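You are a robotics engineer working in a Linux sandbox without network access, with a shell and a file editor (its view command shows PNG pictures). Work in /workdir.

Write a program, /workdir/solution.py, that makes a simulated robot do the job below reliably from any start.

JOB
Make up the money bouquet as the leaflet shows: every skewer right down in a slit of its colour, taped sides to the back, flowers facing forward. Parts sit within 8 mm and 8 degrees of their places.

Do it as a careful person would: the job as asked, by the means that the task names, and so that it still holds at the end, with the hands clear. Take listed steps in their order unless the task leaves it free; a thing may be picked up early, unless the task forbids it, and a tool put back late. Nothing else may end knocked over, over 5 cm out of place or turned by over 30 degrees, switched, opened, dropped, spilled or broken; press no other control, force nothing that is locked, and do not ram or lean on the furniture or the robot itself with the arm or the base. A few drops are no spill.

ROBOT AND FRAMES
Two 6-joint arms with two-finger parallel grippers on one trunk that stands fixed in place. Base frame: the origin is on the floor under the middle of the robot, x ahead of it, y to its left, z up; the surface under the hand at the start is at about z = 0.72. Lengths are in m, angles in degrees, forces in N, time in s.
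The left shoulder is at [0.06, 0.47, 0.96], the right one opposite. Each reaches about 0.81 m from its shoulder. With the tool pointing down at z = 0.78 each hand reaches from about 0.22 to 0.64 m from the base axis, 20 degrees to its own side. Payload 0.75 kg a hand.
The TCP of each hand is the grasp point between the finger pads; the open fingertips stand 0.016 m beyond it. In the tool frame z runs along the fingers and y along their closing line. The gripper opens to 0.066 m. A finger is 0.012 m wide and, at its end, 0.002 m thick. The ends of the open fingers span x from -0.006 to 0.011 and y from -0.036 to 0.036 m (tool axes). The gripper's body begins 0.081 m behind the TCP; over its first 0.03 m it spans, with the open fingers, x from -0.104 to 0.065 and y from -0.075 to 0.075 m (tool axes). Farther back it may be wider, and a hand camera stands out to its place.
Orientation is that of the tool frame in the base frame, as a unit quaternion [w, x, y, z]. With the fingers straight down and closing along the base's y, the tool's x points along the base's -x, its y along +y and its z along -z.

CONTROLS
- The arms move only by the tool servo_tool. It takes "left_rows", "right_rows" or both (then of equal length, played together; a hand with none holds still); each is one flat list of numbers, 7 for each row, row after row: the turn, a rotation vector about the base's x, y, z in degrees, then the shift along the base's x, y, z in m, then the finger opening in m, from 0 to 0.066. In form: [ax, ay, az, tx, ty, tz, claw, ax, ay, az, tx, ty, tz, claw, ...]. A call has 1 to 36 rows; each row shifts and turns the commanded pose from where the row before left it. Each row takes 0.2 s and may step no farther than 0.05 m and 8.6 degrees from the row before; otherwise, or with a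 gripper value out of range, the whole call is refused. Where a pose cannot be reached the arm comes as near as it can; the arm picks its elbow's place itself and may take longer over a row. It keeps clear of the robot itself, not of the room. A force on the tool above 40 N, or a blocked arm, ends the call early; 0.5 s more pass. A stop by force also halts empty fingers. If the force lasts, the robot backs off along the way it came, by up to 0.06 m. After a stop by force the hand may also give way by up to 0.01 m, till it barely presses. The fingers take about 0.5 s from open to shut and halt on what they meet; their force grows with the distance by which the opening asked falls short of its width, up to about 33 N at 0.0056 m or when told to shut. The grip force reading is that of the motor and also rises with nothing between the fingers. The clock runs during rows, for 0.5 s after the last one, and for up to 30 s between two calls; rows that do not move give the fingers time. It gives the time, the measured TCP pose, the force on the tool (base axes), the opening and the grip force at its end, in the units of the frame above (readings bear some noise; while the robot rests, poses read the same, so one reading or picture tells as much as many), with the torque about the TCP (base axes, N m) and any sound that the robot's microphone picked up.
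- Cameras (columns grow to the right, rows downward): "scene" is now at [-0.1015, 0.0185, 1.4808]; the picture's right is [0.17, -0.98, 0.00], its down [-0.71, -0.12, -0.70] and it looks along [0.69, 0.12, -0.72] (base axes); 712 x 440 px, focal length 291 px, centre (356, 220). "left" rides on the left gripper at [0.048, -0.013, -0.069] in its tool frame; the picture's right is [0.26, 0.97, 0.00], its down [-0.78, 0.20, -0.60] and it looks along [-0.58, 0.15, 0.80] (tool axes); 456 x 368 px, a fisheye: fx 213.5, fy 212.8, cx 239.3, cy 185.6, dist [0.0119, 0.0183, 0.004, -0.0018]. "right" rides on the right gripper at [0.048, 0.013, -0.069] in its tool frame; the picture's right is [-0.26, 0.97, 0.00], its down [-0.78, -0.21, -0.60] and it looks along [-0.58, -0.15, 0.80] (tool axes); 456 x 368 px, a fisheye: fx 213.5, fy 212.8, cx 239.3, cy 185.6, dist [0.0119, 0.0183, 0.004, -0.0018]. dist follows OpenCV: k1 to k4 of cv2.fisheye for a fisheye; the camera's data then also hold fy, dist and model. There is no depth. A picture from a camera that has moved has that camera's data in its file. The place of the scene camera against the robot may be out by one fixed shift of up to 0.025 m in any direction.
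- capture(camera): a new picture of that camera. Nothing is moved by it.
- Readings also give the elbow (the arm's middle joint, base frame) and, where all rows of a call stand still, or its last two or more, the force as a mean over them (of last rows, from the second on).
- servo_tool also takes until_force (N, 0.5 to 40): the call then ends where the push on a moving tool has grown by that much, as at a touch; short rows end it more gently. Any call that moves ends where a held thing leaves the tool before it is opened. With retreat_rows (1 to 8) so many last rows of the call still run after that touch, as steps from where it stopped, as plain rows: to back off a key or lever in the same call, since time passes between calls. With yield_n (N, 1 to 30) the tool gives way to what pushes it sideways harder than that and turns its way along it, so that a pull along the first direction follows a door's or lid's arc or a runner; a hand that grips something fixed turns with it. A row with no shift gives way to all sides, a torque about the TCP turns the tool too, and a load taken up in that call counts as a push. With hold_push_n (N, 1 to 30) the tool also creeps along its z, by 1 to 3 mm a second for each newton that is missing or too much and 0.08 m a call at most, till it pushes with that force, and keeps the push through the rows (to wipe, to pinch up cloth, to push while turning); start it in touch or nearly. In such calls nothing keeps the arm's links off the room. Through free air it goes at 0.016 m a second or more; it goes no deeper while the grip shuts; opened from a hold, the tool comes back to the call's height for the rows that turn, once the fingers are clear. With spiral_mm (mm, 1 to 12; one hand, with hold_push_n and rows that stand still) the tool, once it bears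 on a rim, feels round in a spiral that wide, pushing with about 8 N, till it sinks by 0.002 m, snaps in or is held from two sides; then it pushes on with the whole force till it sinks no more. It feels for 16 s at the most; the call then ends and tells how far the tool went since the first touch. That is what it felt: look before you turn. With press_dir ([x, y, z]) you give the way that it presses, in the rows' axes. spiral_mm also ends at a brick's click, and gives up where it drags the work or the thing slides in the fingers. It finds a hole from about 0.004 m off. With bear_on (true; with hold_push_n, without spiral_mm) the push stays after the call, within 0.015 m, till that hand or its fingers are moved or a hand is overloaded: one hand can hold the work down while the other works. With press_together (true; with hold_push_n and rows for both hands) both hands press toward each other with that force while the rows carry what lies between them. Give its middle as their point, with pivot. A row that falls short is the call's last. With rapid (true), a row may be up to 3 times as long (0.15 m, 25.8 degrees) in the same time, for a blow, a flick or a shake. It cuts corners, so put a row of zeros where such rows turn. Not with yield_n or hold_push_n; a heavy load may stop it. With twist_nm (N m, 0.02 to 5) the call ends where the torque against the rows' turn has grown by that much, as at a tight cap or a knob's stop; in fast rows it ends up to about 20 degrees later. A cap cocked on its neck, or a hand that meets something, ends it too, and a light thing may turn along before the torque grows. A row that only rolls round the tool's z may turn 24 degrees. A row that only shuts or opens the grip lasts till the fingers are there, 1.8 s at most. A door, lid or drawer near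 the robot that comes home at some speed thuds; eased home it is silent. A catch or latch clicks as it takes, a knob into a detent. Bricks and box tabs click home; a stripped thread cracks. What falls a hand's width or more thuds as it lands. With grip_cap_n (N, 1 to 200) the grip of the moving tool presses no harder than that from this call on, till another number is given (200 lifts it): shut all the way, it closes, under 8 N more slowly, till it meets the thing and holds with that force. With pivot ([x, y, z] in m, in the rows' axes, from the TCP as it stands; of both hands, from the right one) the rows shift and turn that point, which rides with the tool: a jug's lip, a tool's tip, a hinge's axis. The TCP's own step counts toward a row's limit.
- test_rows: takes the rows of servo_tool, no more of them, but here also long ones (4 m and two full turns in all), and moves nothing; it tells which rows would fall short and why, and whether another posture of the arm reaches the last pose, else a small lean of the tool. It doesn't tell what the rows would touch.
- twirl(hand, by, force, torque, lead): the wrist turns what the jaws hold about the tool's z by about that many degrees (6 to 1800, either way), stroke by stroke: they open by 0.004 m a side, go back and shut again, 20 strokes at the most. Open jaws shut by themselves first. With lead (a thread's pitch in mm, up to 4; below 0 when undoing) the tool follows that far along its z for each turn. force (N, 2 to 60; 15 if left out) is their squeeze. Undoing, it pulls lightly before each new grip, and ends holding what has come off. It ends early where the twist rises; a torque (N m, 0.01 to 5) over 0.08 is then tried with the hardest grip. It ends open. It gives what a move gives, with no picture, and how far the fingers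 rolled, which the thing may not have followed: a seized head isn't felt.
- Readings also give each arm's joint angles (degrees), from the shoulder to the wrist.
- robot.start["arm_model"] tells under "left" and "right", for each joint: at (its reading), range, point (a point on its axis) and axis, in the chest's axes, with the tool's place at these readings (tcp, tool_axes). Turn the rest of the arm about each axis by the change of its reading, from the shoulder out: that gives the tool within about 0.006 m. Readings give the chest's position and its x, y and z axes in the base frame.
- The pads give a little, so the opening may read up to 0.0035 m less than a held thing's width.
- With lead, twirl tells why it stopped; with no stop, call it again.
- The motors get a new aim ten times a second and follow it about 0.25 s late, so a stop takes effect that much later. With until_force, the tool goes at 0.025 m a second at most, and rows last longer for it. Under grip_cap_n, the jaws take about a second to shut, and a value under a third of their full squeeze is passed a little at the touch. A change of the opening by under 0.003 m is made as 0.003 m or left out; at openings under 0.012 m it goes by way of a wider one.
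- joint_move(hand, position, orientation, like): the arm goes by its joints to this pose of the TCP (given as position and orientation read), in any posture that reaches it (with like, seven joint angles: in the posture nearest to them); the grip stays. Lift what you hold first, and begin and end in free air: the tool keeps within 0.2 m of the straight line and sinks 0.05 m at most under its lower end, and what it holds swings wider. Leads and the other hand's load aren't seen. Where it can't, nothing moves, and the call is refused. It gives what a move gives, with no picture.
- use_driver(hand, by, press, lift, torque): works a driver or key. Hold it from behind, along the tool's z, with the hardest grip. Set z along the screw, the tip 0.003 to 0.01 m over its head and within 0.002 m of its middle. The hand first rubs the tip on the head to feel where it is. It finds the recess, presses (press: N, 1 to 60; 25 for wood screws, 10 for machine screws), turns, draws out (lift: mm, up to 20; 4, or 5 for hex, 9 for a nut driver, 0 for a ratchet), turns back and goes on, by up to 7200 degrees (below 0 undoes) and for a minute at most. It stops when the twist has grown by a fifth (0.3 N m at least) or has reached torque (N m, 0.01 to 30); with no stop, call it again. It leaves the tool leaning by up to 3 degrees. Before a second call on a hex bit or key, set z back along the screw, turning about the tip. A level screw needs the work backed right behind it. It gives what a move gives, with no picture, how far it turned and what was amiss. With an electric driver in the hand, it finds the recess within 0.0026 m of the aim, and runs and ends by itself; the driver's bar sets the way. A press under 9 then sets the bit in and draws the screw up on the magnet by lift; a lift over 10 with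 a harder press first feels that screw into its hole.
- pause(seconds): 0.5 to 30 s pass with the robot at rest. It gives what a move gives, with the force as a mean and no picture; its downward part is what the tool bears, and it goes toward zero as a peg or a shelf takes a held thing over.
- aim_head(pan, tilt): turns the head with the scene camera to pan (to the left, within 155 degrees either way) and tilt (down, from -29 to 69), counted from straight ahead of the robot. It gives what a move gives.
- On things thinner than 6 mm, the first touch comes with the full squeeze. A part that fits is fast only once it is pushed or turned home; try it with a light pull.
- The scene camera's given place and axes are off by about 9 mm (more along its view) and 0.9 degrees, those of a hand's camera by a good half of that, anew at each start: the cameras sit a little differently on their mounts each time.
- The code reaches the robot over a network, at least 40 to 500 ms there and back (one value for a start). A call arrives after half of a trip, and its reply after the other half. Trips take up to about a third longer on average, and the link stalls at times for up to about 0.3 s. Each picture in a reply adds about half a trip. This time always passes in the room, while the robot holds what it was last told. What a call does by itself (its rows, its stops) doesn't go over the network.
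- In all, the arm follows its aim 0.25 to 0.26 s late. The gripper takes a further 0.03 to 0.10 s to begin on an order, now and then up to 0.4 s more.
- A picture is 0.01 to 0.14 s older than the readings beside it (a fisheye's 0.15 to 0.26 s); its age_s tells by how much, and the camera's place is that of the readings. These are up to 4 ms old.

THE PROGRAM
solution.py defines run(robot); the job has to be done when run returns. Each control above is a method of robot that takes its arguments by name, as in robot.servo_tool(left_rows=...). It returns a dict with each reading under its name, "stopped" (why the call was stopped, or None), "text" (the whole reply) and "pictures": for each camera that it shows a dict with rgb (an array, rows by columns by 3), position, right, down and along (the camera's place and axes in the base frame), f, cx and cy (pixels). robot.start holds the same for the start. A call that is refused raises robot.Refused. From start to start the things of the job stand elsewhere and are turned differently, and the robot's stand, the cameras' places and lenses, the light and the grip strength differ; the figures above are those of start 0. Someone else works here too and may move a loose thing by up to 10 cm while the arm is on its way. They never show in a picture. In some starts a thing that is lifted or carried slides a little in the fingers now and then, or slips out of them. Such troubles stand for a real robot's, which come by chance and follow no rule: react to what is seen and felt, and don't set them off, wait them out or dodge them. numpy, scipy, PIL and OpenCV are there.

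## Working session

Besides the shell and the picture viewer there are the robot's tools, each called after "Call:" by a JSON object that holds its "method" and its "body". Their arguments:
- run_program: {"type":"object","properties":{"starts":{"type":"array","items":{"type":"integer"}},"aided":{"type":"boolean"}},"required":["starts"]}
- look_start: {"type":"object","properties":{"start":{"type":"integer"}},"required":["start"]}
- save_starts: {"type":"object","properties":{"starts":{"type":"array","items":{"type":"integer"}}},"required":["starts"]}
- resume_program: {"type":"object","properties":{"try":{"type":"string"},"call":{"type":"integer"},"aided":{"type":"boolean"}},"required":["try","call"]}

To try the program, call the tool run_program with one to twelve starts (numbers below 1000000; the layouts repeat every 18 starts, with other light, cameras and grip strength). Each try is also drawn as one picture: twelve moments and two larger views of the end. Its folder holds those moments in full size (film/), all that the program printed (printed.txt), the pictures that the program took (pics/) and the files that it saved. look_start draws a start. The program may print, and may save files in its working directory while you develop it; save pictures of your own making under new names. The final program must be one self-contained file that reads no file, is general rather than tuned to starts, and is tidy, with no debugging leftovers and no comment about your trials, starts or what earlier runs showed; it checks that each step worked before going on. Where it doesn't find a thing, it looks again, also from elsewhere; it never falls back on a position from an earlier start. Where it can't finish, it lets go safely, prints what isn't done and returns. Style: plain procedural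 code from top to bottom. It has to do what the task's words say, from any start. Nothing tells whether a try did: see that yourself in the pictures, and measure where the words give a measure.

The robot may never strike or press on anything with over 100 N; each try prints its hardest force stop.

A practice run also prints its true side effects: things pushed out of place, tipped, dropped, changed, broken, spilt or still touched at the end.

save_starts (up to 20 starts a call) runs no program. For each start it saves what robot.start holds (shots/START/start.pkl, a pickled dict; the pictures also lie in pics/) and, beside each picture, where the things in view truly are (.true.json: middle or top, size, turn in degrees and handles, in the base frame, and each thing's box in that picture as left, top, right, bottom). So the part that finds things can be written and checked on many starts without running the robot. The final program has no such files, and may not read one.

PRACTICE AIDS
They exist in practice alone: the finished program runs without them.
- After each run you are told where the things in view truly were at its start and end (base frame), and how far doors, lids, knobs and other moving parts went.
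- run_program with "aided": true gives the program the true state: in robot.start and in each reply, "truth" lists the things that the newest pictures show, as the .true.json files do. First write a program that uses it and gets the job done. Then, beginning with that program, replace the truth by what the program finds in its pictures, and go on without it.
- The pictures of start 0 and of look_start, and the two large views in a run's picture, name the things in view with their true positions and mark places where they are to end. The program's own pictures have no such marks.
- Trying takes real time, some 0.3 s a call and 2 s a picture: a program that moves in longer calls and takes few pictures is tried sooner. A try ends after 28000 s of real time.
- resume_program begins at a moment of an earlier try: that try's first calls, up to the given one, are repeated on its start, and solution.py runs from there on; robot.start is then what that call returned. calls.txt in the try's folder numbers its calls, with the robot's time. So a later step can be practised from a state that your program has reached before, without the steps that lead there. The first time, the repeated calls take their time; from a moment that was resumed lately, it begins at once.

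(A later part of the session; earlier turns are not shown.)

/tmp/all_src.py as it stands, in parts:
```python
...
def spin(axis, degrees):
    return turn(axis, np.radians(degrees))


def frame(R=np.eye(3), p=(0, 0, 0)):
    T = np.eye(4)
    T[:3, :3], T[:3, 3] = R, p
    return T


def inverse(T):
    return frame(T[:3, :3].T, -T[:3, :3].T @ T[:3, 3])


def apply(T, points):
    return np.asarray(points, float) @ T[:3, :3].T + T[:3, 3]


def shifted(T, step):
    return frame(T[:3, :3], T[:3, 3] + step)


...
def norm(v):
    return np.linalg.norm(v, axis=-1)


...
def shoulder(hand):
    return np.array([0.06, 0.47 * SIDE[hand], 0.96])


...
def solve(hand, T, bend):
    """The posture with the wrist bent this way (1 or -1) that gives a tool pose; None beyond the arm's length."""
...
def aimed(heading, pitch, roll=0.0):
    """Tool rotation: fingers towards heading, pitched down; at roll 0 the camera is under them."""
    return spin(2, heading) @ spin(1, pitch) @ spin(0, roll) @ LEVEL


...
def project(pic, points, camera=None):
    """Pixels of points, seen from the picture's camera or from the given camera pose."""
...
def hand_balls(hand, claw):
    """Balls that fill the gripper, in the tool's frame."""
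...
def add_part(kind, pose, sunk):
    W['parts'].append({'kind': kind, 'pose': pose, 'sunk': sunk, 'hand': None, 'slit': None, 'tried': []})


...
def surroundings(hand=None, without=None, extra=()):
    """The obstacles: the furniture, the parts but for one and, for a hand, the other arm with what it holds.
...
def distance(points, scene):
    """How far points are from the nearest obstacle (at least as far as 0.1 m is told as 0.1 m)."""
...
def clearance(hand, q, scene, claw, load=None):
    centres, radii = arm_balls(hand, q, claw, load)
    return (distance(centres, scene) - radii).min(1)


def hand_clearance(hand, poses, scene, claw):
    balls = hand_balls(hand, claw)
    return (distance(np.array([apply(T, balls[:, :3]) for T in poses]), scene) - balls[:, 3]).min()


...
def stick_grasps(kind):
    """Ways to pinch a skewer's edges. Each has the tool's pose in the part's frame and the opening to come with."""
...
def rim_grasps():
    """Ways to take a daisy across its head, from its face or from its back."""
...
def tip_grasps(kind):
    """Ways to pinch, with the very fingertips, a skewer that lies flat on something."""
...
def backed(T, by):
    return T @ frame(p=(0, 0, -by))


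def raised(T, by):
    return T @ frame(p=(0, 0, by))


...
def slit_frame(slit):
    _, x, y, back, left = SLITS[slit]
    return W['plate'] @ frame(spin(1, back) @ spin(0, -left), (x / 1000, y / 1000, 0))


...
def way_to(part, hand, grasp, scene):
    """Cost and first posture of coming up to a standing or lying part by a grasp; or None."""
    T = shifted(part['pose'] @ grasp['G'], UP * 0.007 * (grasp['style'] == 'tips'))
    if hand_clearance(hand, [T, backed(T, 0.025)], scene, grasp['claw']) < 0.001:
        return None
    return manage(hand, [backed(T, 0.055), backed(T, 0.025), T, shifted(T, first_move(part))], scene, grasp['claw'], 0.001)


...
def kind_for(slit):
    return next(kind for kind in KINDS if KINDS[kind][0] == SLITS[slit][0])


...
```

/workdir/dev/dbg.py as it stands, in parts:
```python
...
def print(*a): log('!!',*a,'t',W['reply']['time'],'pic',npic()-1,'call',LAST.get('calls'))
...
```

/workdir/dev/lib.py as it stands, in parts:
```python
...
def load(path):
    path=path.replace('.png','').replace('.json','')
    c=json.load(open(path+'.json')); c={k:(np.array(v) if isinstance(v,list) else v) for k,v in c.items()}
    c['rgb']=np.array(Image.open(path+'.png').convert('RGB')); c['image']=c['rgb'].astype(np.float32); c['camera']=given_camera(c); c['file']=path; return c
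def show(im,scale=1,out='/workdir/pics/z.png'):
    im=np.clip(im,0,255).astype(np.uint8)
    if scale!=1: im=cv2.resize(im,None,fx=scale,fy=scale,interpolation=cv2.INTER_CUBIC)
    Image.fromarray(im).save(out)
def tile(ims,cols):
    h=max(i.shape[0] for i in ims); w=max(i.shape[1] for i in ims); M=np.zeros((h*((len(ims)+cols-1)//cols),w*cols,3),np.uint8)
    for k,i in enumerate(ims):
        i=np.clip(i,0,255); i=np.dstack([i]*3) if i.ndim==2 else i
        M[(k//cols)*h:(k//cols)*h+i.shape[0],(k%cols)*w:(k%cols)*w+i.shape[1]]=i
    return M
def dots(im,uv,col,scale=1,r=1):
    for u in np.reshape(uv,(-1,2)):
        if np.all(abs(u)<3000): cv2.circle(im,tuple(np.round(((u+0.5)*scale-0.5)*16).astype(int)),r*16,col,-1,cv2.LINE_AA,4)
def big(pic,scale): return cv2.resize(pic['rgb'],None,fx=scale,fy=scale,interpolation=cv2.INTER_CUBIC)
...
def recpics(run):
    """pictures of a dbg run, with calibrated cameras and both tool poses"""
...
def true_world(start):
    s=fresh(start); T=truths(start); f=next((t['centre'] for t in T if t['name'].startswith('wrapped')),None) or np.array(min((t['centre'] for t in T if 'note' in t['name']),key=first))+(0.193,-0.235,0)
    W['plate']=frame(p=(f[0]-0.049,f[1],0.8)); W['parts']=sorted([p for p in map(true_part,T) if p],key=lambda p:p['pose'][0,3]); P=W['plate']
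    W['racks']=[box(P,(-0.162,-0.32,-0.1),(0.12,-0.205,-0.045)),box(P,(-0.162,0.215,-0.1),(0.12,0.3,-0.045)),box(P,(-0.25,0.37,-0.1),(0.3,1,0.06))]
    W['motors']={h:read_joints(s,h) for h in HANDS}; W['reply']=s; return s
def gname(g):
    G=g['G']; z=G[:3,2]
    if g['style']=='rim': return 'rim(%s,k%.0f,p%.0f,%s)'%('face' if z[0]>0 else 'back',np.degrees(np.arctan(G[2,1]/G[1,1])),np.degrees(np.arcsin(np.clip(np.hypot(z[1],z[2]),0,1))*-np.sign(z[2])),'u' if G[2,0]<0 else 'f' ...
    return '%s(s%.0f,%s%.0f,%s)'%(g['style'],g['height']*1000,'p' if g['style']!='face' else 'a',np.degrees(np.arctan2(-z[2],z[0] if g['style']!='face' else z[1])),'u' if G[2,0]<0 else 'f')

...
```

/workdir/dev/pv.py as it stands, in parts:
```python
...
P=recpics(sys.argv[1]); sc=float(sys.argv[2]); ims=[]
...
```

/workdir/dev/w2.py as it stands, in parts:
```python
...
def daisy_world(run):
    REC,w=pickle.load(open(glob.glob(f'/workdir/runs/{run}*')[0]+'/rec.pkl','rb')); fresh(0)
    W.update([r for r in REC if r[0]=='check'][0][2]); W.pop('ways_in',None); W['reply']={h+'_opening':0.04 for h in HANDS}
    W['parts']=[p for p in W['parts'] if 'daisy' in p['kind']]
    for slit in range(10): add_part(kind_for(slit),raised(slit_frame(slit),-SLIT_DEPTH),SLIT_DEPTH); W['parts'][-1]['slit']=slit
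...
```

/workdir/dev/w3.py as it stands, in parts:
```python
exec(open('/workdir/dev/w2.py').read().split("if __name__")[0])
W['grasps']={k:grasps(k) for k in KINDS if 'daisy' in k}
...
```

```bash
cd /workdir; cat dev/w2.py; sed -n 1,60p dev/w1.py | cut -c1-220; python3 - <<'E'
import pickle,glob
s=pickle.load(open(sorted(glob.glob('/workdir/shots/*/start.pkl'))[0],'rb'))
m=s['arm_model']['left']
print(m.keys() if isinstance(m,dict) else type(m))
for k,v in m.items():
    if isinstance(v,list) and isinstance(v[0],dict): print([j['range'] for j in v])
E
```

```text
"""w2.py RUN..: daisy plans from the poses measured in a run, with all else in the bouquet"""
exec(open('/workdir/dev/lib.py').read())
def daisy_world(run):
    REC,w=pickle.load(open(glob.glob(f'/workdir/runs/{run}*')[0]+'/rec.pkl','rb')); fresh(0)
    W.update([r for r in REC if r[0]=='check'][0][2]); W.pop('ways_in',None); W['reply']={h+'_opening':0.04 for h in HANDS}
    W['parts']=[p for p in W['parts'] if 'daisy' in p['kind']]
    for slit in range(10): add_part(kind_for(slit),raised(slit_frame(slit),-SLIT_DEPTH),SLIT_DEPTH); W['parts'][-1]['slit']=slit
if __name__=='__main__':
  W['grasps']={k:grasps(k) for k in KINDS if 'daisy' in k}
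  for run in sys.argv[1:]:
    daisy_world(run)
    for slit in (10,11):
        p=part_for(slit); T=inverse(W['plate'])@p['pose']; O=ways_to(p); r=best_pick(p,slit,ways_in(p,slit))
        print(run,slit,'tip',T[:3,3]*1000,'head',apply(T,(0,0,0.1))*1000,'down' if T[2,0]>0 else 'UP',len(O),*['%s %.1f %s'%(h[0],c,gname(g)) for c,h,g in O[:3]],'=>',r and (r[1],' > '.join(map(gname,r[2]))))
        p.update(pose=raised(slit_frame(slit),-SLIT_DEPTH),slit=slit)
"""w1.py starts: the plan for every slit in the true world"""
exec(open('/workdir/dev/lib.py').read())
fresh(0); W['grasps']={k:grasps(k) for k in KINDS}; print({k:len(v) for k,v in W['grasps'].items()})
slits=eval(os.environ.get('SL','range(12)'))
for st in map(int,sys.argv[1:]):
    true_world(st); W.pop('ways_in',None); out=[]; t0=time.time()
    for slit in range(12):
        p=part_for(slit); ghost=p is None
        if ghost: p=dict(kind=kind_for(slit),hand=None,slit=None,tried=[],sunk=0,pose=frame(p=(0,0,5))); W['parts'].append(p)
        if slit in slits:
            ins=ways_in(p,slit); r=None if ghost else best_pick(p,slit,ins)
            if r:
                h=r[1] if len(r[2])%2 else OTHER[r[1]]; w=way_in(p,slit,h,r[2][-1],surroundings(without=p))
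                out.append('%d:%s %s d%.0f'%(slit,r[1][0].upper(),'>'.join(gname(g) if g is r[2][-1] or slit>9 else g['style'] for g in r[2]).replace('front','F').replace('face','f').replace('edge','e'),w[2]*1000))
            else: out.append('%d:%s ins%d'%(slit,'ghost' if ghost else 'NONE',len(ins)))
        p['pose']=raised(slit_frame(slit),-SLIT_DEPTH); p['slit']=slit; p['sunk']=SLIT_DEPTH
    print('==',st,'%.0fs'%(time.time()-t0),' | '.join(out),flush=True)
dict_keys(['at', 'range', 'point', 'axis', 'slides', 'tcp', 'tool_axes'])
```

```bash
cd /workdir; cat dev/lib.py | cut -c1-240; python3 - <<'E'
import pickle,glob
s=pickle.load(open(sorted(glob.glob('/workdir/shots/*/start.pkl'))[0],'rb'))
print(s['arm_model']['left']['range'])
E
ls shots; python3 - <<'E'
import json,glob
for st in range(18):
    tr={}
    for f in glob.glob(f'/workdir/shots/{st}/**/*.true.json',recursive=True):
        d=json.load(open(f))
        for t in (d if isinstance(d,list) else d.get('things',[])): tr[t['name']]=t
    foot=[t for n,t in tr.items() if n.startswith('wrapped')]
    if not foot: print(st,'nofoot',list(tr)[:3]); continue
    f=foot[0]['centre']; o=(f[0]-0.048,f[1],0.797)
    print(st,'plate %.0f %.0f'%(o[0]*1000,o[1]*1000),*['| %s %s tilt %s yaw %s'%(n[:3],[round((a-b)*1000) for a,b in zip(t['centre'],o)],t.get('tilt'),t.get('yaw')) for n,t in tr.items() if 'daisy' in n])
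E
```

```text
import sys,glob,json,pickle,time,os
_src=''.join(open(f).read() for f in sorted(glob.glob('/workdir/src/*.py')))
open('/tmp/all_src.py','w').write(_src)
exec(compile(_src,'/tmp/all_src.py','exec'))
from PIL import Image
np.set_printoptions(precision=2,suppress=True,linewidth=200)
def load(path):
    path=path.replace('.png','').replace('.json','')
    c=json.load(open(path+'.json')); c={k:(np.array(v) if isinstance(v,list) else v) for k,v in c.items()}
    c['rgb']=np.array(Image.open(path+'.png').convert('RGB')); c['image']=c['rgb'].astype(np.float32); c['camera']=given_camera(c); c['file']=path; return c
def show(im,scale=1,out='/workdir/pics/z.png'):
    im=np.clip(im,0,255).astype(np.uint8)
    if scale!=1: im=cv2.resize(im,None,fx=scale,fy=scale,interpolation=cv2.INTER_CUBIC)
    Image.fromarray(im).save(out)
def tile(ims,cols):
    h=max(i.shape[0] for i in ims); w=max(i.shape[1] for i in ims); M=np.zeros((h*((len(ims)+cols-1)//cols),w*cols,3),np.uint8)
    for k,i in enumerate(ims):
        i=np.clip(i,0,255); i=np.dstack([i]*3) if i.ndim==2 else i
        M[(k//cols)*h:(k//cols)*h+i.shape[0],(k%cols)*w:(k%cols)*w+i.shape[1]]=i
    return M
def dots(im,uv,col,scale=1,r=1):
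    for u in np.reshape(uv,(-1,2)):
        if np.all(abs(u)<3000): cv2.circle(im,tuple(np.round(((u+0.5)*scale-0.5)*16).astype(int)),r*16,col,-1,cv2.LINE_AA,4)
def big(pic,scale): return cv2.resize(pic['rgb'],None,fx=scale,fy=scale,interpolation=cv2.INTER_CUBIC)
def runlog(run):
    """(pic file, last reply) pairs from an xlib log"""
    L=pickle.load(open(f'/workdir/runs/{run}/log.pkl','rb')); files=[f for f in sorted(glob.glob(f'/workdir/runs/{run}/pics/*.png')) if '/000_' not in f]
    out=[]; last=None
    for t,r in L:
        if t=='move': last=r
        if t.startswith('cap'): out.append((files[len(out)],last))
    return out
def fresh(start):
    s=pickle.load(open(f'/workdir/shots/{start}/start.pkl','rb'))
    W.update(offset={h:np.zeros(6) for h in HANDS},mount_error={h:np.zeros(6) for h in HANDS},views=[],last_seen={},bound_for={h:[] for h in HANDS},mount={h:inverse(forward(h,read_joints(s,h)))@given_camera(s['pictures'][h]) for h in HANDS}
    return s
def recpics(run):
    """pictures of a dbg run, with calibrated cameras and both tool poses"""
    run=(glob.glob(f'/workdir/runs/{run}') or glob.glob(f'/workdir/runs/{run}*'))[0]; REC,w=pickle.load(open(run+'/rec.pkl','rb')); W.update(w)
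    files=[f for f in sorted(glob.glob(run+'/pics/*.png'),key=lambda f:int(f.split('/')[-1].split('_')[0])) if '/000_' not in f]; out=[]
    for f,r in zip(files,[r for r in REC if r[0]=='pic']):
        p=load(f); p['name']=r[1]; p['tools']=r[3]; p['extra']=r[4]
        if r[2] is not None: p['camera']=r[2]
        elif r[1] in HANDS: p['camera']=r[3][r[1]]@camera_in_tool(r[1])
        p['open']=unhidden(p,r[1],(r[4].get('claws') or {}).get(r[1],0.04)) if r[1] in HANDS else np.ones(p['image'].shape[:2],np.float32)
        out.append(p)
    return out
def rectify(p,T,xr,yr,cell,tick=0.02):
    """plane z=0 of frame T; columns x, rows -y"""
    X,Y=np.meshgrid(np.arange(*xr,cell),np.arange(yr[1],yr[0],-cell)); im=sample(p['image'],project(p,apply(T,np.dstack([X,Y,0*X])))); im=np.ascontiguousarray((255*(np.clip(im,0,255)/255)**0.6).astype(np.uint8)); ov=im.copy()
    for x in np.arange(np.ceil(xr[0]/tick)*tick,xr[1],tick): u=int(round((x-xr[0])/cell)); cv2.line(ov,(u,0),(u,9999),(255,255,0) if abs(x)<1e-6 else (0,255,255),1); cv2.putText(im,'%d'%round(x*1000),(u+1,10),0,0.35,(255,0,0)); cv2.putText(
    for y in np.arange(np.ceil(yr[0]/tick)*tick,yr[1],tick): v=int(round((yr[1]-y)/cell)); cv2.line(ov,(0,v),(9999,v),(255,255,0) if abs(y)<1e-6 else (0,255,255),1); cv2.putText(im,'%d'%round(y*1000),(1,v-1),0,0.35,(255,0,0)); cv2.putText(o
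    return cv2.addWeighted(im,0.7,ov,0.3,0)
NAMES={'banknote':'note','yellow w':'wafers','green cr':'crackers','purple sweet on':'sweet','black ow':'owl','blue gre':'greeting','red silk':'red daisy','orange s':'orange daisy'}
def truths(start):
    seen={}
    for f in glob.glob(f'/workdir/shots/{start}/pics/*.true.json'):
        t=json.load(open(f))
        for x in (t if isinstance(t,list) else t['things']): seen[x['name'],tuple(x['centre'])]=x
    return list(seen.values())
def true_part(t):
    kind=next((v for k,v in NAMES.items() if t['name'].startswith(k)),None)
    if not kind: return None
    _,L,b,w,th=KINDS[kind]
    R=spin(2,t['yaw']+90)@spin(1,-t['tilt'] if t['tilt']>30 else 0)
    return dict(kind=kind,hand=None,slit=None,tried=[],sunk=RACK_DEPTH*(t['tilt']<30),pose=frame(R,t['centre'])@frame(p=(th/2-0.0015,0,-L/2)))
def true_world(start):
    s=fresh(start); T=truths(start); f=next((t['centre'] for t in T if t['name'].startswith('wrapped')),None) or np.array(min((t['centre'] for t in T if 'note' in t['name']),key=first))+(0.193,-0.235,0)
    W['plate']=frame(p=(f[0]-0.049,f[1],0.8)); W['parts']=sorted([p for p in map(true_part,T) if p],key=lambda p:p['pose'][0,3]); P=W['plate']
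    W['racks']=[box(P,(-0.162,-0.32,-0.1),(0.12,-0.205,-0.045)),box(P,(-0.162,0.215,-0.1),(0.12,0.3,-0.045)),box(P,(-0.25,0.37,-0.1),(0.3,1,0.06))]
    W['motors']={h:read_joints(s,h) for h in HANDS}; W['reply']=s; return s
def gname(g):
    G=g['G']; z=G[:3,2]
    if g['style']=='rim': return 'rim(%s,k%.0f,p%.0f,%s)'%('face' if z[0]>0 else 'back',np.degrees(np.arctan(G[2,1]/G[1,1])),np.degrees(np.arcsin(np.clip(np.hypot(z[1],z[2]),0,1))*-np.sign(z[2])),'u' if G[2,0]<0 else 'f')
    return '%s(s%.0f,%s%.0f,%s)'%(g['style'],g['height']*1000,'p' if g['style']!='face' else 'a',np.degrees(np.arctan2(-z[2],z[0] if g['style']!='face' else z[1])),'u' if G[2,0]<0 else 'f')

def true_parts(P):
    """true parts at the start, in the calibrated frame"""
    tr={}
    for p in P[::-1]:
        for t in p['extra'].get('truth') or []:
            if 'carton' not in t['name']: tr[t['name'],tuple(np.round(t['centre'],2)) if 'note' in t['name'] else 0]=t
    foot=[t for t in tr.values() if t['name'].startswith('wrapped')][0]['centre']; off=W['plate'][:3,3]-(foot[0]-0.049,foot[1],0.797)
    parts=[q for q in map(true_part,tr.values()) if q]
    for q in parts: q['pose']=shifted(q['pose'],off)
    return parts
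[[-175.0, 175.0], [-104.0, 70.0], [0.0, 0.0], [2.0, 178.0], [-175.0, 175.0], [-105.0, 126.0], [-175.0, 175.0]]
0
1
10
11
12
13
14
15
16
17
2
3
4
5
6
7
8
9
0 plate 487 20 | red [-201, -176, -69] tilt 90 yaw 157.0 | ora [-147, -123, -69] tilt 90 yaw -139.0
1 plate 537 -80 | red [-112, -96, -69] tilt 90 yaw -11.0 | ora [-184, 1, -69] tilt 90 yaw -118.0
2 plate 437 20 | red [-181, -160, -69] tilt 90 yaw 117.0 | ora [-131, -13, -69] tilt 90 yaw -112.0
3 plate 488 -130 | red [-142, -144, -69] tilt 90 yaw 32.0 | ora [-151, 44, -69] tilt 90 yaw -164.0
4 plate 437 -30 | red [-116, -306, -35] tilt 90 yaw 121.0 | ora [-132, 23, -69] tilt 90 yaw -176.0
5 plate 487 20 | red [-225, -142, -69] tilt 90 yaw 16.0 | ora [-149, -112, -69] tilt 90 yaw -144.0
6 nofoot ['banknote on a skewer', 'yellow wafers on a skewer', 'green crackers on a skewer']
7 nofoot ['banknote on a skewer', 'yellow wafers on a skewer', 'green crackers on a skewer']
8 plate 437 70 | red [-139, -118, -72] tilt 84 yaw -130.0 | ora [-132, -124, -69] tilt 90 yaw 109.0
9 plate 437 70 | red [-50, -313, -35] tilt 90 yaw 176.0 | ora [-145, 52, -69] tilt 90 yaw 168.0
10 plate 487 -80 | red [-197, -164, -69] tilt 90 yaw -30.0 | ora [-109, 107, -69] tilt 90 yaw -179.0
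11 nofoot ['banknote on a skewer', 'yellow wafers on a skewer', 'green crackers on a skewer']
12 plate 437 20 | red [-144, -11, -69] tilt 90 yaw -118.0 | ora [-139, -86, -69] tilt 90 yaw -99.0
13 plate 437 20 | red [-144, -112, -69] tilt 90 yaw -179.0 | ora [-72, -322, -46] tilt 63 yaw 116.0
14 plate 437 -130 | red [-124, -155, -69] tilt 90 yaw -118.0 | ora [-175, -53, -69] tilt 90 yaw 55.0
15 plate 437 -80 | red [-155, -117, -69] tilt 90 yaw 164.0 | ora [-128, 136, -69] tilt 90 yaw -71.0
16 plate 487 20 | red [152, -351, -69] tilt 90 yaw 161.0 | ora [-188, -176, -69] tilt 90 yaw 88.0
17 plate 437 -130 | red [-144, -255, -35] tilt 90 yaw 124.0 | ora [-136, -139, -69] tilt 90 yaw 102.0
```

```bash
cd /workdir; cat > dev/w12.py <<'E'
"""coverage of askew grasps for the far daisies"""
exec(open('/workdir/dev/w2.py').read().split("if __name__")[0])
def askew(gs,ks): return [dict(g,G=frame(spin(2,k))@g['G'],k=k) for g in gs for k in ks]
def report(p,tag):
    scene=surroundings(without=p); out=[]
    base=[g for g in stick_grasps(p['kind']) if g['style']=='edge']
    for name,gs in (('edge',base),('tips',tip_grasps(p['kind'])),('rim',rim_grasps())):
        for k in ((0,10,20,30) if name!='rim' else (0,)):
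            ws=[(way_to(p,h,g,scene),h,g) for h in HANDS for g in askew(gs,{k,-k})]; ws=sorted([(w[0],h,g) for w,h,g in ws if w],key=first)
            out.append('%s%d:%d%s'%(name,k,len(ws),'(%.1f)'%ws[0][0] if ws else ''))
    T=inverse(W['plate'])@p['pose']
    print(tag,p['kind'][:3],'tip',np.round(T[:3,3]*1000),'head',np.round(apply(T,(0,0,0.1))*1000),'down' if T[2,0]>0 else 'UP',*out,flush=True)
if __name__=='__main__':
  for run in ('031_start6','031_start7','031_start8','031_start4','031_start9'):
    daisy_world(run)
    for p in [p for p in W['parts'] if 'daisy' in p['kind']]: report(p,run)
  for st in (13,16,17):
    true_world(st); W['parts']=[p for p in W['parts'] if 'daisy' in p['kind']]
    for slit in range(10): add_part(kind_for(slit),raised(slit_frame(slit),-SLIT_DEPTH),SLIT_DEPTH); W['parts'][-1]['slit']=slit
    for p in [p for p in W['parts'] if 'daisy' in p['kind']]: report(p,st)
E
OPENBLAS_NUM_THREADS=1 python3 dev/w12.py 2>&1 | cut -c1-230
```

```text
031_start6 red tip [ 141. -233.  -66.] head [ 144. -333.  -66.] down edge0:3(1.4) edge10:0 edge20:0 edge30:0 tips0:37(0.8) tips10:16(0.7) tips20:0 tips30:0 rim0:6(1.5)
031_start6 ora tip [-190.  105.  -65.] head [-129.   26.  -65.] down edge0:42(0.4) edge10:61(0.7) edge20:0 edge30:0 tips0:107(0.1) tips10:247(0.1) tips20:221(0.1) tips30:174(0.2) rim0:45(0.6)
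031_start7 red tip [-92. -22. -63.] head [-96.  78. -63.] down edge0:0 edge10:0 edge20:1(0.7) edge30:0 tips0:0 tips10:0 tips20:56(0.2) tips30:113(0.2) rim0:0
031_start7 ora tip [ 129. -235.  -74.] head [ 177. -147.  -74.] UP edge0:0 edge10:0 edge20:0 edge30:0 tips0:0 tips10:0 tips20:0 tips30:0 rim0:0
031_start8 red tip [ -95. -154.  -72.] head [-173.  -91.  -65.] down edge0:0 edge10:0 edge20:0 edge30:0 tips0:16(0.6) tips10:49(0.5) tips20:70(0.4) tips30:26(0.3) rim0:21(0.7)
031_start8 ora tip [-191. -142.  -65.] head [ -97. -109.  -64.] down edge0:2(0.4) edge10:3(0.6) edge20:0 edge30:0 tips0:100(0.1) tips10:114(0.1) tips20:98(0.1) tips30:75(0.1) rim0:12(0.7)
031_start4 red tip [-170. -338.  -30.] head [ -84. -287.  -31.] down edge0:18(0.3) edge10:57(0.2) edge20:27(0.2) edge30:15(0.2) tips0:42(0.1) tips10:182(0.1) tips20:207(0.1) tips30:199(0.1) rim0:24(0.6)
031_start4 ora tip [-131.  -21.  -67.] head [-139.   78.  -64.] UP edge0:9(0.5) edge10:19(0.7) edge20:0 edge30:0 tips0:36(0.1) tips10:174(0.1) tips20:141(0.1) tips30:145(0.2) rim0:69(0.1)
031_start9 red tip [ -58. -375.  -29.] head [ -53. -275.  -27.] down edge0:56(0.1) edge10:112(0.1) edge20:85(0.1) edge30:77(0.1) tips0:125(0.0) tips10:247(0.0) tips20:212(0.1) tips30:212(0.1) rim0:73(0.3)
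031_start9 ora tip [-158.   -5.  -63.] head [-137.   93.  -63.] down edge0:63(0.3) edge10:68(0.4) edge20:9(0.6) edge30:0 tips0:158(0.1) tips10:202(0.1) tips20:59(0.1) tips30:12(0.1) rim0:47(0.4)
13 red tip [-142. -172.  -66.] head [-144.  -72.  -66.] down edge0:53(0.4) edge10:52(0.6) edge20:0 edge30:0 tips0:160(0.1) tips10:244(0.1) tips20:149(0.1) tips30:18(0.2) rim0:23(0.7)
13 ora tip [-122. -347.  -70.] head [ -42. -308.  -25.] down edge0:0 edge10:2(1.2) edge20:1(0.7) edge30:4(0.7) tips0:14(0.3) tips10:69(0.2) tips20:95(0.2) tips30:98(0.2) rim0:43(0.1)
16 ora tip [-247. -174.  -66.] head [-147. -177.  -66.] down edge0:25(0.4) edge10:33(0.6) edge20:0 edge30:0 tips0:82(0.1) tips10:145(0.1) tips20:124(0.1) tips30:126(0.2) rim0:0
16 red tip [ 133. -408.  -66.] head [ 166. -313.  -66.] down edge0:24(0.4) edge10:31(0.6) edge20:0 edge30:0 tips0:75(0.1) tips10:140(0.1) tips20:103(0.1) tips30:86(0.2) rim0:0
17 ora tip [-194. -151.  -66.] head [ -96. -131.  -66.] down edge0:15(0.5) edge10:19(0.9) edge20:0 edge30:0 tips0:46(0.1) tips10:76(0.1) tips20:69(0.1) tips30:71(0.2) rim0:0
17 red tip [-193. -289.  -32.] head [-110. -233.  -32.] down edge0:16(0.2) edge10:41(0.2) edge20:21(0.1) edge30:18(0.1) tips0:41(0.1) tips10:128(0.1) tips20:153(0.1) tips30:152(0.1) rim0:48(0.5)
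```

```bash
cd /workdir; for s in 0 1 2 3 4 5 6 7 8 9 10 11; do awk -v s=$s '/^CHECK/{exit} /settle|loose/{l=$0; if($1=="loose"){pic=$NF; k=$2}else print s,k,"pic",pic,$0}' runs/031_start$s/log.txt | sed 's/np.float64//g; s/\[ */[/g; s/  */ /g' | cut -c1-150; done
```

```text
0 red pic 31 settle ('down', 'tape 0.96 body 0.44', 'true-est [2.3 -1.3 2.4] tilt 90/90 yaw 157')
0 orange pic 34 settle ('down', 'tape 0.97 body 0.40', 'true-est [1.4 -1.5 2.7] tilt 90/90 yaw -139')
1 red pic 29 settle ('down', 'tape 0.96 body 0.39', 'true-est [0.5 2.2 2.3] tilt 90/90 yaw -11')
1 orange pic 32 settle ('down', 'tape 0.79 body 0.21', 'true-est [1.3 3.1 1.3] tilt 90/90 yaw -118')
2 red pic 31 settle ('down', 'tape 0.93 body 0.40', 'true-est [3.4 -2.3 1.9] tilt 90/90 yaw 117')
2 orange pic 34 settle ('down', 'tape 0.96 body 0.39', 'true-est [2. -1.7 1.1] tilt 90/90 yaw -112')
3 red pic 29 settle ('down', 'tape 0.95 body 0.45', 'true-est [2.3 -2.3 2.8] tilt 90/90 yaw 32')
3 orange pic 32 settle ('down', 'tape 0.83 body 0.44', 'true-est [1.8 0.9 2.6] tilt 90/90 yaw -164')
4 red pic 31 settle ('down', 'tape 0.64 body 0.37', 'true-est [5.3 0.8 2.4] tilt 90/91 yaw 121')
4 orange pic 34 settle ('UP', 'tape 0.00 body 0.17', 'true-est [4.2 -16.2 -10.7] tilt 90/88 yaw -176')
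5 red pic 31 settle ('down', 'tape 0.96 body 0.43', 'true-est [2.3 -0.9 4.1] tilt 90/90 yaw 16')
5 orange pic 34 settle ('down', 'tape 0.78 body 0.34', 'true-est [2.6 -0.5 1.7] tilt 90/90 yaw -144')
6 red pic 34 settle ('down', 'tape 0.79 body 0.33', 'true-est [-2.4 9.5 4.1] tilt 90/90 yaw 1')
6 orange pic 37 settle ('down', 'tape 0.82 body 0.28', 'true-est [3.6 4.5 2.7] tilt 90/90 yaw 38')
7 red pic 30 settle ('down', 'tape 0.70 body 0.38', 'true-est [0.9 1.7 0.8] tilt 90/90 yaw -178')
7 orange pic 33 settle False
7 orange pic 33 settle ('UP', 'tape 0.00 body 0.29', 'true-est [2.9 0.7 -2.1] tilt 90/90 yaw -29')
8 red pic 31 settle ('down', 'tape 0.82 body 0.39', 'true-est [3. -1.1 2.7] tilt 84/86 yaw -130')
8 orange pic 34 settle ('down', 'tape 0.91 body 0.36', 'true-est [2.5 -0.4 2.2] tilt 90/90 yaw 109')
9 red pic 31 settle ('down', 'tape 0.94 body 0.37', 'true-est [1.1 2.6 -0.8] tilt 90/89 yaw 176')
9 orange pic 34 settle ('down', 'tape 0.84 body 0.39', 'true-est [2. 0.6 1.2] tilt 90/90 yaw 168')
10 red pic 30 settle False
10 red pic 30 settle ('down', 'tape 0.89 body 0.44', 'true-est [-0.3 0.4 5. ] tilt 90/90 yaw -30')
10 orange pic 33 settle ('down', 'tape 0.93 body 0.38', 'true-est [1.2 -0.6 2.7] tilt 90/90 yaw -179')
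11 red pic 29 settle ('down', 'tape 0.83 body 0.41', 'true-est [4.9 -4.2 3.7] tilt 90/90 yaw -169')
11 orange pic 32 settle ('down', 'tape 0.88 body 0.36', 'true-est [2.7 -2.4 0.4] tilt 90/90 yaw 145')
```

```bash
cd /workdir; cat dev/pv.py | cut -c1-200; cat > dev/w13.py <<'E'
"""w13.py RUN kind i..: crops round a daisy as measured at the first checkpoint"""
exec(open('/workdir/dev/lib.py').read())
rows=[]
for arg in sys.argv[1:]:
    run,kind,last=arg.split(':'); P=recpics(run); REC,w=pickle.load(open(glob.glob(f'/workdir/runs/{run}')[0]+'/rec.pkl','rb'))
    p=[p for p in [r for r in REC if r[0]=='check'][0][2]['parts'] if p['kind'].startswith(kind)][0]
    for i in range(int(last)-2,int(last)+1):
        pic=P[i]; c=project(pic,apply(p['pose'],(0,0,0.07))); im=big(pic,3); dots(im,project(pic,apply(p['pose'],[(0,0,s) for s in (0,0.04,0.08,0.12)])),(0,0,255),3,2)
        im=np.pad(im,((200,200),(200,200),(0,0))); u,v=(c*3+200).astype(int); rows.append(im[v-170:v+170,u-200:u+200])
show(tile(rows,3))
E
python3 dev/w13.py 031_start4:orange:34 031_start7:orange:33 031_start6:red:34
```

```text
"""pv.py RUN scale i j k..: pictures with the believed parts/slits drawn in"""
exec(open('/workdir/dev/lib.py').read())
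P=recpics(sys.argv[1]); sc=float(sys.argv[2]); ims=[]
run=(glob.glob(f'/workdir/runs/{sys.argv[1]}') or glob.glob(f'/workdir/runs/{sys.argv[1]}*'))[0]; REC,w=pickle.load(open(run+'/rec.pkl','rb')); cams={r[1]:r[2] for r in REC if r[0]=='find'}
for i in map(int,sys.argv[3:]):
    p=P[i]; p['camera']=cams.get(i,p['camera']); im=big(p,sc); im=np.ascontiguousarray((255*(im/255)**0.75).astype(np.uint8)); e=p['extra']
    if e.get('plate') is not None: dots(im,project(p,apply(e['plate'],[(x/1000,y/1000,0) for _,x,y,_,_ in SLITS])),(255,255,255),sc)
    for q in e['parts'] or []:
        T=p['tools'][q['hand']]@q['hold'] if q['hand'] else q['pose']; X=apply(T,[(0,0,s) for s in np.arange(0,KINDS[q['kind']][2]+1e-4,0.01)])
        if (X[0]-p['camera'][:3,3])@p['camera'][:3,2]>0: dots(im,project(p,X),(255,0,0) if q['hand'] else (0,255,0),sc)
    cv2.putText(im,str(i)+p['name'][0],(3,16),0,0.6,(255,255,0)); ims.append(im)
show(tile(ims,min(len(ims),max(1,int(1900/ims[0].shape[1])))))
```

View /workdir/pics/z.png

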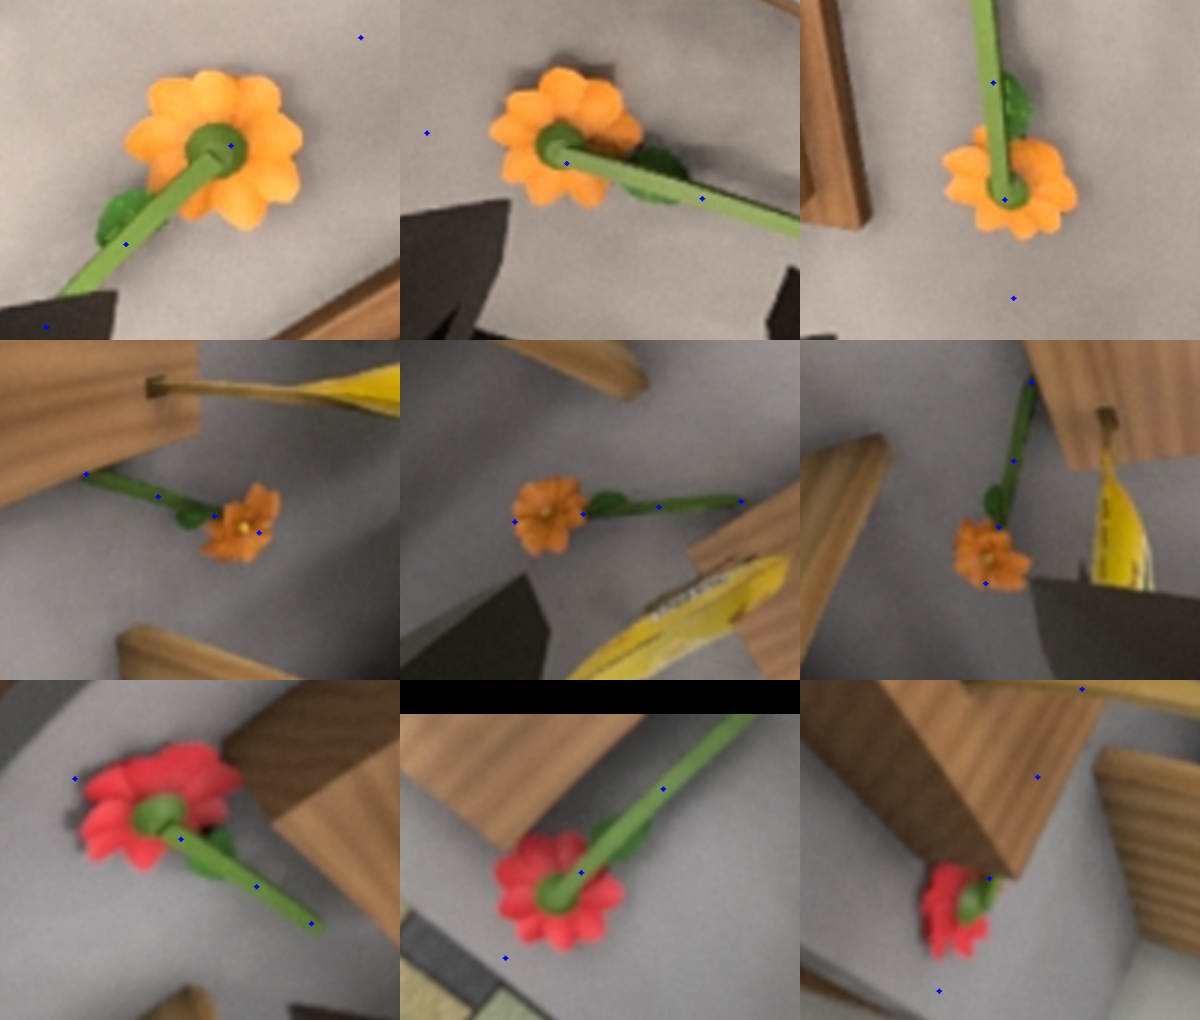

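```bash
cd /workdir; grep -h "^racks\|^plate" runs/031_start7/log.txt runs/031_start6/log.txt | sed 's/\[ */[/g; s/  */ /g'; cat > /tmp/a.py <<'E'
exec(open('/workdir/dev/w12.py').read().split("if __name__=='__main__':\n  for run in ('031")[0])
daisy_world('031_start7'); p=[p for p in W['parts'] if p['kind'].startswith('ora')][0]; print(p['pose'])
T=p['pose']; print([np.round(norm((apply(T,(0,0,s))-shoulder('right'))[:2]),3) for s in (0,0.04,0.08,0.1)], np.degrees(np.arctan2(*(apply(T,(0,0,0.04))-shoulder('right'))[1::-1])), np.degrees(np.arctan2(T[1,2],T[0,2])))
scene=surroundings(without=p)
for name,gs in (('tips',askew(tip_grasps(p['kind']),(-30,-20,-10,0,10,20,30))),('rim',rim_grasps())):
    res=[]
    for g in gs:
        G=shifted(T@g['G'],UP*0.007*(name=='tips')); c=hand_clearance('right',[G,backed(G,0.025)],scene,g['claw'])
        if c<-0.004: continue
        for bend in (1,-1):
            q=solve('right',G,bend)
            if q is not None and (q[4]>0 or abs(q[4])<1.7): res.append((np.degrees(q-W['offset']['right']),c,g))
    res=[r for r in res if r[0][1]<76]
    print(name,len(res))
    for q,c,g in sorted(res,key=lambda r:max(r[0][1]-66,-r[1]*2000))[:12:1]: print(np.round(q),'clear %.1f'%(c*1000),gname(g),g.get('k'),'arm %.1f'%(clearance('right',np.radians(q)+W['offset']['right'],scene,g['claw'])[0]*1000))
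E
OPENBLAS_NUM_THREADS=1 python3 /tmp/a.py
```

```text
plate [542.6 -33.5 801.5] off [6.6 -3.5 4.5] 17 offsets [1.2 0.9 -2. -3.7 0.3 -1.8] [-0.1 -0.2 -0.2 -1.7 0.3 -6. ]
racks [-186. -326. 118. -198.] [-172. 210. 116. 302.]
plate [496.6 -75.7 804.4] off [10.6 4.3 7.4] 16 offsets [0.3 -0.2 -0.5 -4.3 1.3 -0.7] [-0.1 -0.8 -0. 0.8 -2.6 0.6]
racks [-166. -324. 114. -196.] [-166. 212. 114. 306.]
[[-0.   -0.87  0.49  0.67]
 [-0.    0.49  0.87 -0.27]
 [-1.    0.   -0.    0.73]
 [ 0.    0.    0.    1.  ]]
[np.float64(0.641), np.float64(0.671), np.float64(0.703), np.float64(0.718)] 20.521367741933293 60.59239418658968
tips 24
[ 18.  69.  39.  21.  45. -50.] clear 1.6 tips(s55,p-30,u) -10 arm 1.6
[  18.   69.   39. -159.  -45.  130.] clear 1.6 tips(s55,p-30,u) -10 arm 1.6
[ 13.  71.  38.  40.  49. -61.] clear 0.5 tips(s55,p-40,u) 0 arm 0.5
[  13.   71.   38. -140.  -49.  119.] clear 0.5 tips(s55,p-40,u) 0 arm 0.5
[ 13.  69.  42.  42.  47. -64.] clear -2.7 tips(s47,p-40,u) 0 arm -2.7
[  13.   69.   42. -138.  -48.  116.] clear -2.7 tips(s47,p-40,u) 0 arm -2.7
[ 14.  71.  34.  27.  56. -52.] clear -2.9 tips(s31,p-30,u) 0 arm -2.9
[  14.   71.   34. -153.  -57.  128.] clear -2.9 tips(s31,p-30,u) 0 arm -2.9
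[ 17.  68.  42.  21.  43. 129.] clear -3.0 tips(s55,p-30,f) -10 arm -3.0
[  17.   68.   42. -159.  -44.  -51.] clear -3.0 tips(s55,p-30,f) -10 arm -3.0
[ 14.  72.  33.  27.  57. 129.] clear -3.2 tips(s39,p-30,f) 0 arm -3.2
[  14.   72.   33. -153.  -57.  -51.] clear -3.2 tips(s39,p-30,f) 0 arm -3.2
rim 0
```

```bash
cd /workdir; python3 dev/pv.py 031_start7 1.3 31 32 33
```

```text
(no output)
```

View /workdir/pics/z.png

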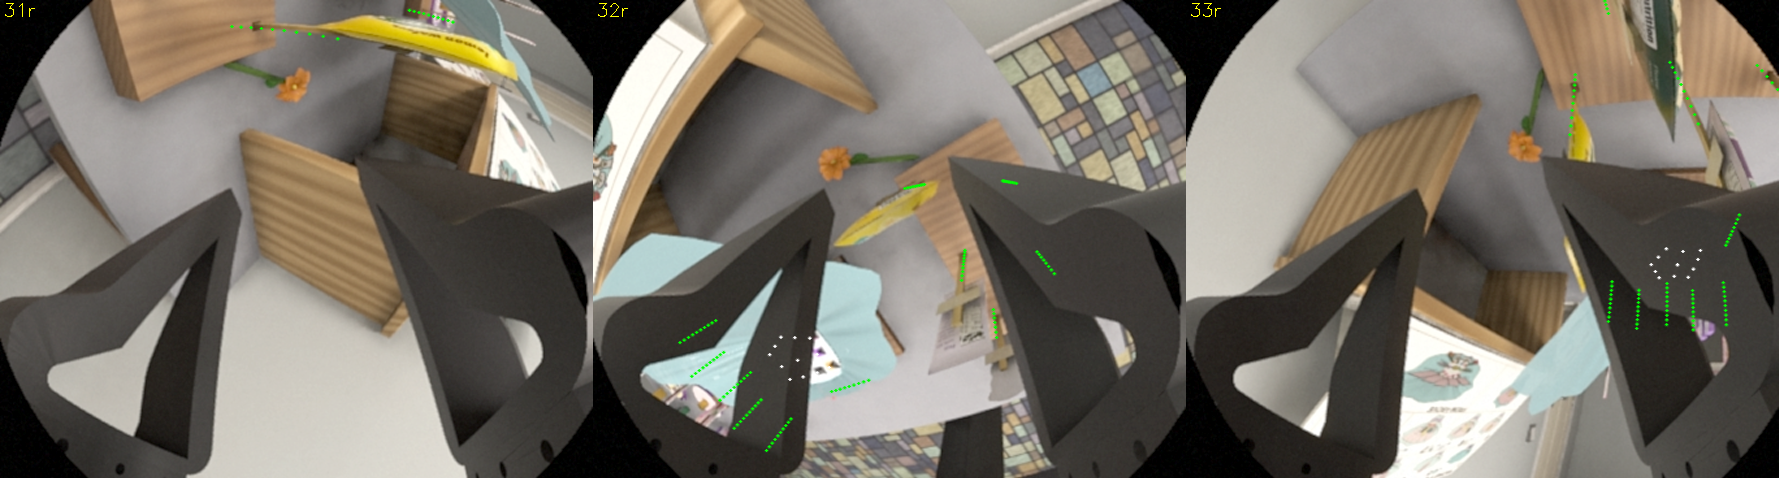

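```bash
cd /workdir; cat > /tmp/a.py <<'E'
exec(open('/workdir/dev/w12.py').read().split("if __name__=='__main__':\n  for run in ('031")[0])
def mk(kind,up,height,pitch,roll,slew,askew):
    R=spin(0,slew)@spin(2,askew)@aimed(180*(up>0),pitch,roll)
    corner=max([(x,0,0.016) for x in (-0.003,0.01)],key=lambda end:(R@end)[0]*np.sign(R[0,2]))
    return dict(G=frame(R,np.array([STICK_HALF[0]*np.sign(R[0,2]),0,height])-R@corner),claw=0.022+abs(slew)*1e-4,style='tips',height=height,par=(round(height*1000),pitch,roll,slew,askew))
JOINT_HIGH[1]=np.radians(72)
for run,k in (('031_start7','ora'),('031_start7','red'),('031_start6','red')):
    daisy_world(run); p=[p for p in W['parts'] if p['kind'].startswith(k)][0]; scene=surroundings(without=p); up=np.sign(p['pose'][2,0]); print(run,k)
    for slew,askew in product((0,15,30,45),(0,10,20)):
        res=[]
        for h,pitch,roll,a,b in product(np.arange(0.015,0.066,0.008),range(-50,51,10),(0,180),{slew,-slew},{askew,-askew}):
            g=mk(p['kind'],up,h,pitch,roll,a,b)
            for hand in HANDS:
                w=way_to(p,hand,g,scene)
                if w:
                    q=solve(hand,p['pose']@g['G'],np.sign(w[1][4]))
                    if q is not None: res.append((np.degrees(q[1]-W['offset'][hand][1]),g['par'],hand[0]))
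        print('  slew',slew,'askew',askew,len(res),*['%.1f %s %s'%r for r in sorted(res)[:2]])
E
OPENBLAS_NUM_THREADS=1 python3 /tmp/a.py
```

```text
031_start7 ora
  slew 0 askew 0 0
  slew 0 askew 10 0
  slew 0 askew 20 0
  slew 15 askew 0 0
  slew 15 askew 10 2 70.4 (55, -40, 0, 15, 10) r 72.4 (63, -40, 0, 15, 10) r
  slew 15 askew 20 0
  slew 30 askew 0 0
  slew 30 askew 10 0
  slew 30 askew 20 7 66.0 (47, -40, 0, 30, 20) r 67.5 (55, -40, 0, 30, 20) r
  slew 45 askew 0 0
  slew 45 askew 10 0
  slew 45 askew 20 3 69.5 (15, -20, 0, 45, 20) r 71.6 (31, -20, 180, 45, 20) r
031_start7 red
  slew 0 askew 0 0
  slew 0 askew 10 1 50.8 (63, 20, 0, 0, -10) l
  slew 0 askew 20 80 46.5 (63, 30, 0, 0, -20) l 46.6 (63, 40, 180, 0, -20) l
  slew 15 askew 0 0
  slew 15 askew 10 24 45.1 (15, -40, 0, -15, -10) r 45.2 (15, -40, 180, -15, -10) r
  slew 15 askew 20 156 45.9 (15, -50, 0, -15, -20) r 46.4 (23, -50, 0, -15, -20) r
  slew 30 askew 0 16 44.9 (15, -40, 180, -30, 0) r 45.5 (15, -50, 0, -30, 0) r
  slew 30 askew 10 14 45.0 (15, -50, 0, -30, -10) r 45.5 (15, -50, 180, -30, -10) r
  slew 30 askew 20 203 45.5 (15, -50, 0, -30, -20) r 45.5 (15, -30, 180, -30, -20) r
  slew 45 askew 0 20 47.7 (63, 30, 0, 45, 0) l 48.1 (39, -30, 180, -45, 0) r
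  slew 45 askew 10 130 45.2 (15, -50, 0, -45, 10) r 45.3 (15, -50, 0, -45, -10) r
  slew 45 askew 20 252 46.4 (15, -40, 180, -45, -20) r 46.4 (15, -40, 0, -45, -20) r
031_start6 red
  slew 0 askew 0 73 66.0 (63, 10, 0, 0, 0) r 66.1 (63, 10, 180, 0, 0) r
  slew 0 askew 10 21 56.2 (63, 10, 180, 0, 10) r 56.2 (63, 10, 0, 0, 10) r
  slew 0 askew 20 0
  slew 15 askew 0 77 60.5 (39, 30, 180, -15, 0) r 60.5 (47, 30, 180, -15, 0) r
  slew 15 askew 10 81 55.1 (63, 10, 180, -15, 10) r 56.1 (63, -10, 0, 15, 10) r
  slew 15 askew 20 0
  slew 30 askew 0 63 55.4 (55, 30, 180, -30, 0) r 55.4 (47, 30, 180, -30, 0) r
  slew 30 askew 10 69 54.8 (63, 10, 180, -30, 10) r 55.0 (55, 10, 180, -30, 10) r
  slew 30 askew 20 34 65.4 (15, 50, 180, -30, -20) r 65.5 (23, 50, 180, -30, -20) r
  slew 45 askew 0 63 51.7 (63, 30, 180, -45, 0) r 51.7 (55, 30, 180, -45, 0) r
  slew 45 askew 10 75 54.1 (63, -10, 180, 45, 10) r 54.3 (23, 40, 180, -45, -10) r
  slew 45 askew 20 46 54.1 (63, 0, 180, 45, 20) r 57.9 (31, 50, 180, -45, -20) r
```

```bash
cd /workdir; cat > /tmp/b.py <<'E'
exec(open('/tmp/a.py').read().split("JOINT_HIGH[1]=")[0])
daisy_world('031_start7'); p=[p for p in W['parts'] if p['kind'].startswith('ora')][0]; scene=surroundings(without=p); res=[]
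balls=hand_balls('right',0.022)
for i in range(60000):
    par=(RANDOM.uniform(0.005,0.07),RANDOM.uniform(-55,-10),RANDOM.choice((0,180)),RANDOM.uniform(-20,70),RANDOM.uniform(-10,22))
    g=mk(p['kind'],-1,*par); T=p['pose']@g['G']; q=solve('right',T,1)
    if q is None: continue
    q2=np.degrees(q[1]-W['offset']['right'][1])
    if q2>71: continue
    d=distance(apply(shifted(T,UP*0.002),balls[:,:3]),scene)-balls[:,3]; d[[0,1,2,3,4,5]]=1; d[6:18]+=0.003*(apply(T,balls[6:18,:3])[:,2]<0.74)
    res.append((q2,d.min()*1000,d.argmin(),par[0]*1000,*par[1:],np.degrees(q[4])))
res=np.array(res); print(len(res))
for k in (2,6,10,15):
  for c in (2,0,-3):
    r=res[(abs(res[:,7])<k)&(res[:,1]>c)]
    if len(r): print('askew<',k,'clear>',c,len(r),np.round(r[r[:,0].argmin()],1))
E
OPENBLAS_NUM_THREADS=1 python3 /tmp/b.py
```

```text
30957
askew< 2 clear> 2 25 [ 62.4   2.2  54.   51.8 -38.9   0.   29.1  -0.8  23.6]
askew< 2 clear> 0 55 [ 60.3   0.2  54.   44.2 -40.    0.   36.5  -1.3  18. ]
askew< 2 clear> -3 147 [ 58.9  -2.5  54.   38.5 -41.7   0.   40.7  -0.8  13.9]
askew< 6 clear> 2 70 [ 62.3   2.4  33.   47.2 -37.3   0.   35.1   4.5  25.8]
askew< 6 clear> 0 162 [ 60.3   0.2  54.   44.2 -40.    0.   36.5  -1.3  18. ]
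askew< 6 clear> -3 469 [ 58.9  -2.5  54.   38.5 -41.7   0.   40.7  -0.8  13.9]
askew< 10 clear> 2 154 [ 62.3   2.4  33.   47.2 -37.3   0.   35.1   4.5  25.8]
askew< 10 clear> 0 332 [ 60.3   0.2  54.   44.2 -40.    0.   36.5  -1.3  18. ]
askew< 10 clear> -3 879 [ 58.9  -2.5  54.   38.5 -41.7   0.   40.7  -0.8  13.9]
askew< 15 clear> 2 271 [ 62.3   2.4  33.   47.2 -37.3   0.   35.1   4.5  25.8]
askew< 15 clear> 0 563 [ 60.3   0.2  54.   44.2 -40.    0.   36.5  -1.3  18. ]
askew< 15 clear> -3 1405 [ 58.9  -2.5  54.   38.5 -41.7   0.   40.7  -0.8  13.9]
```

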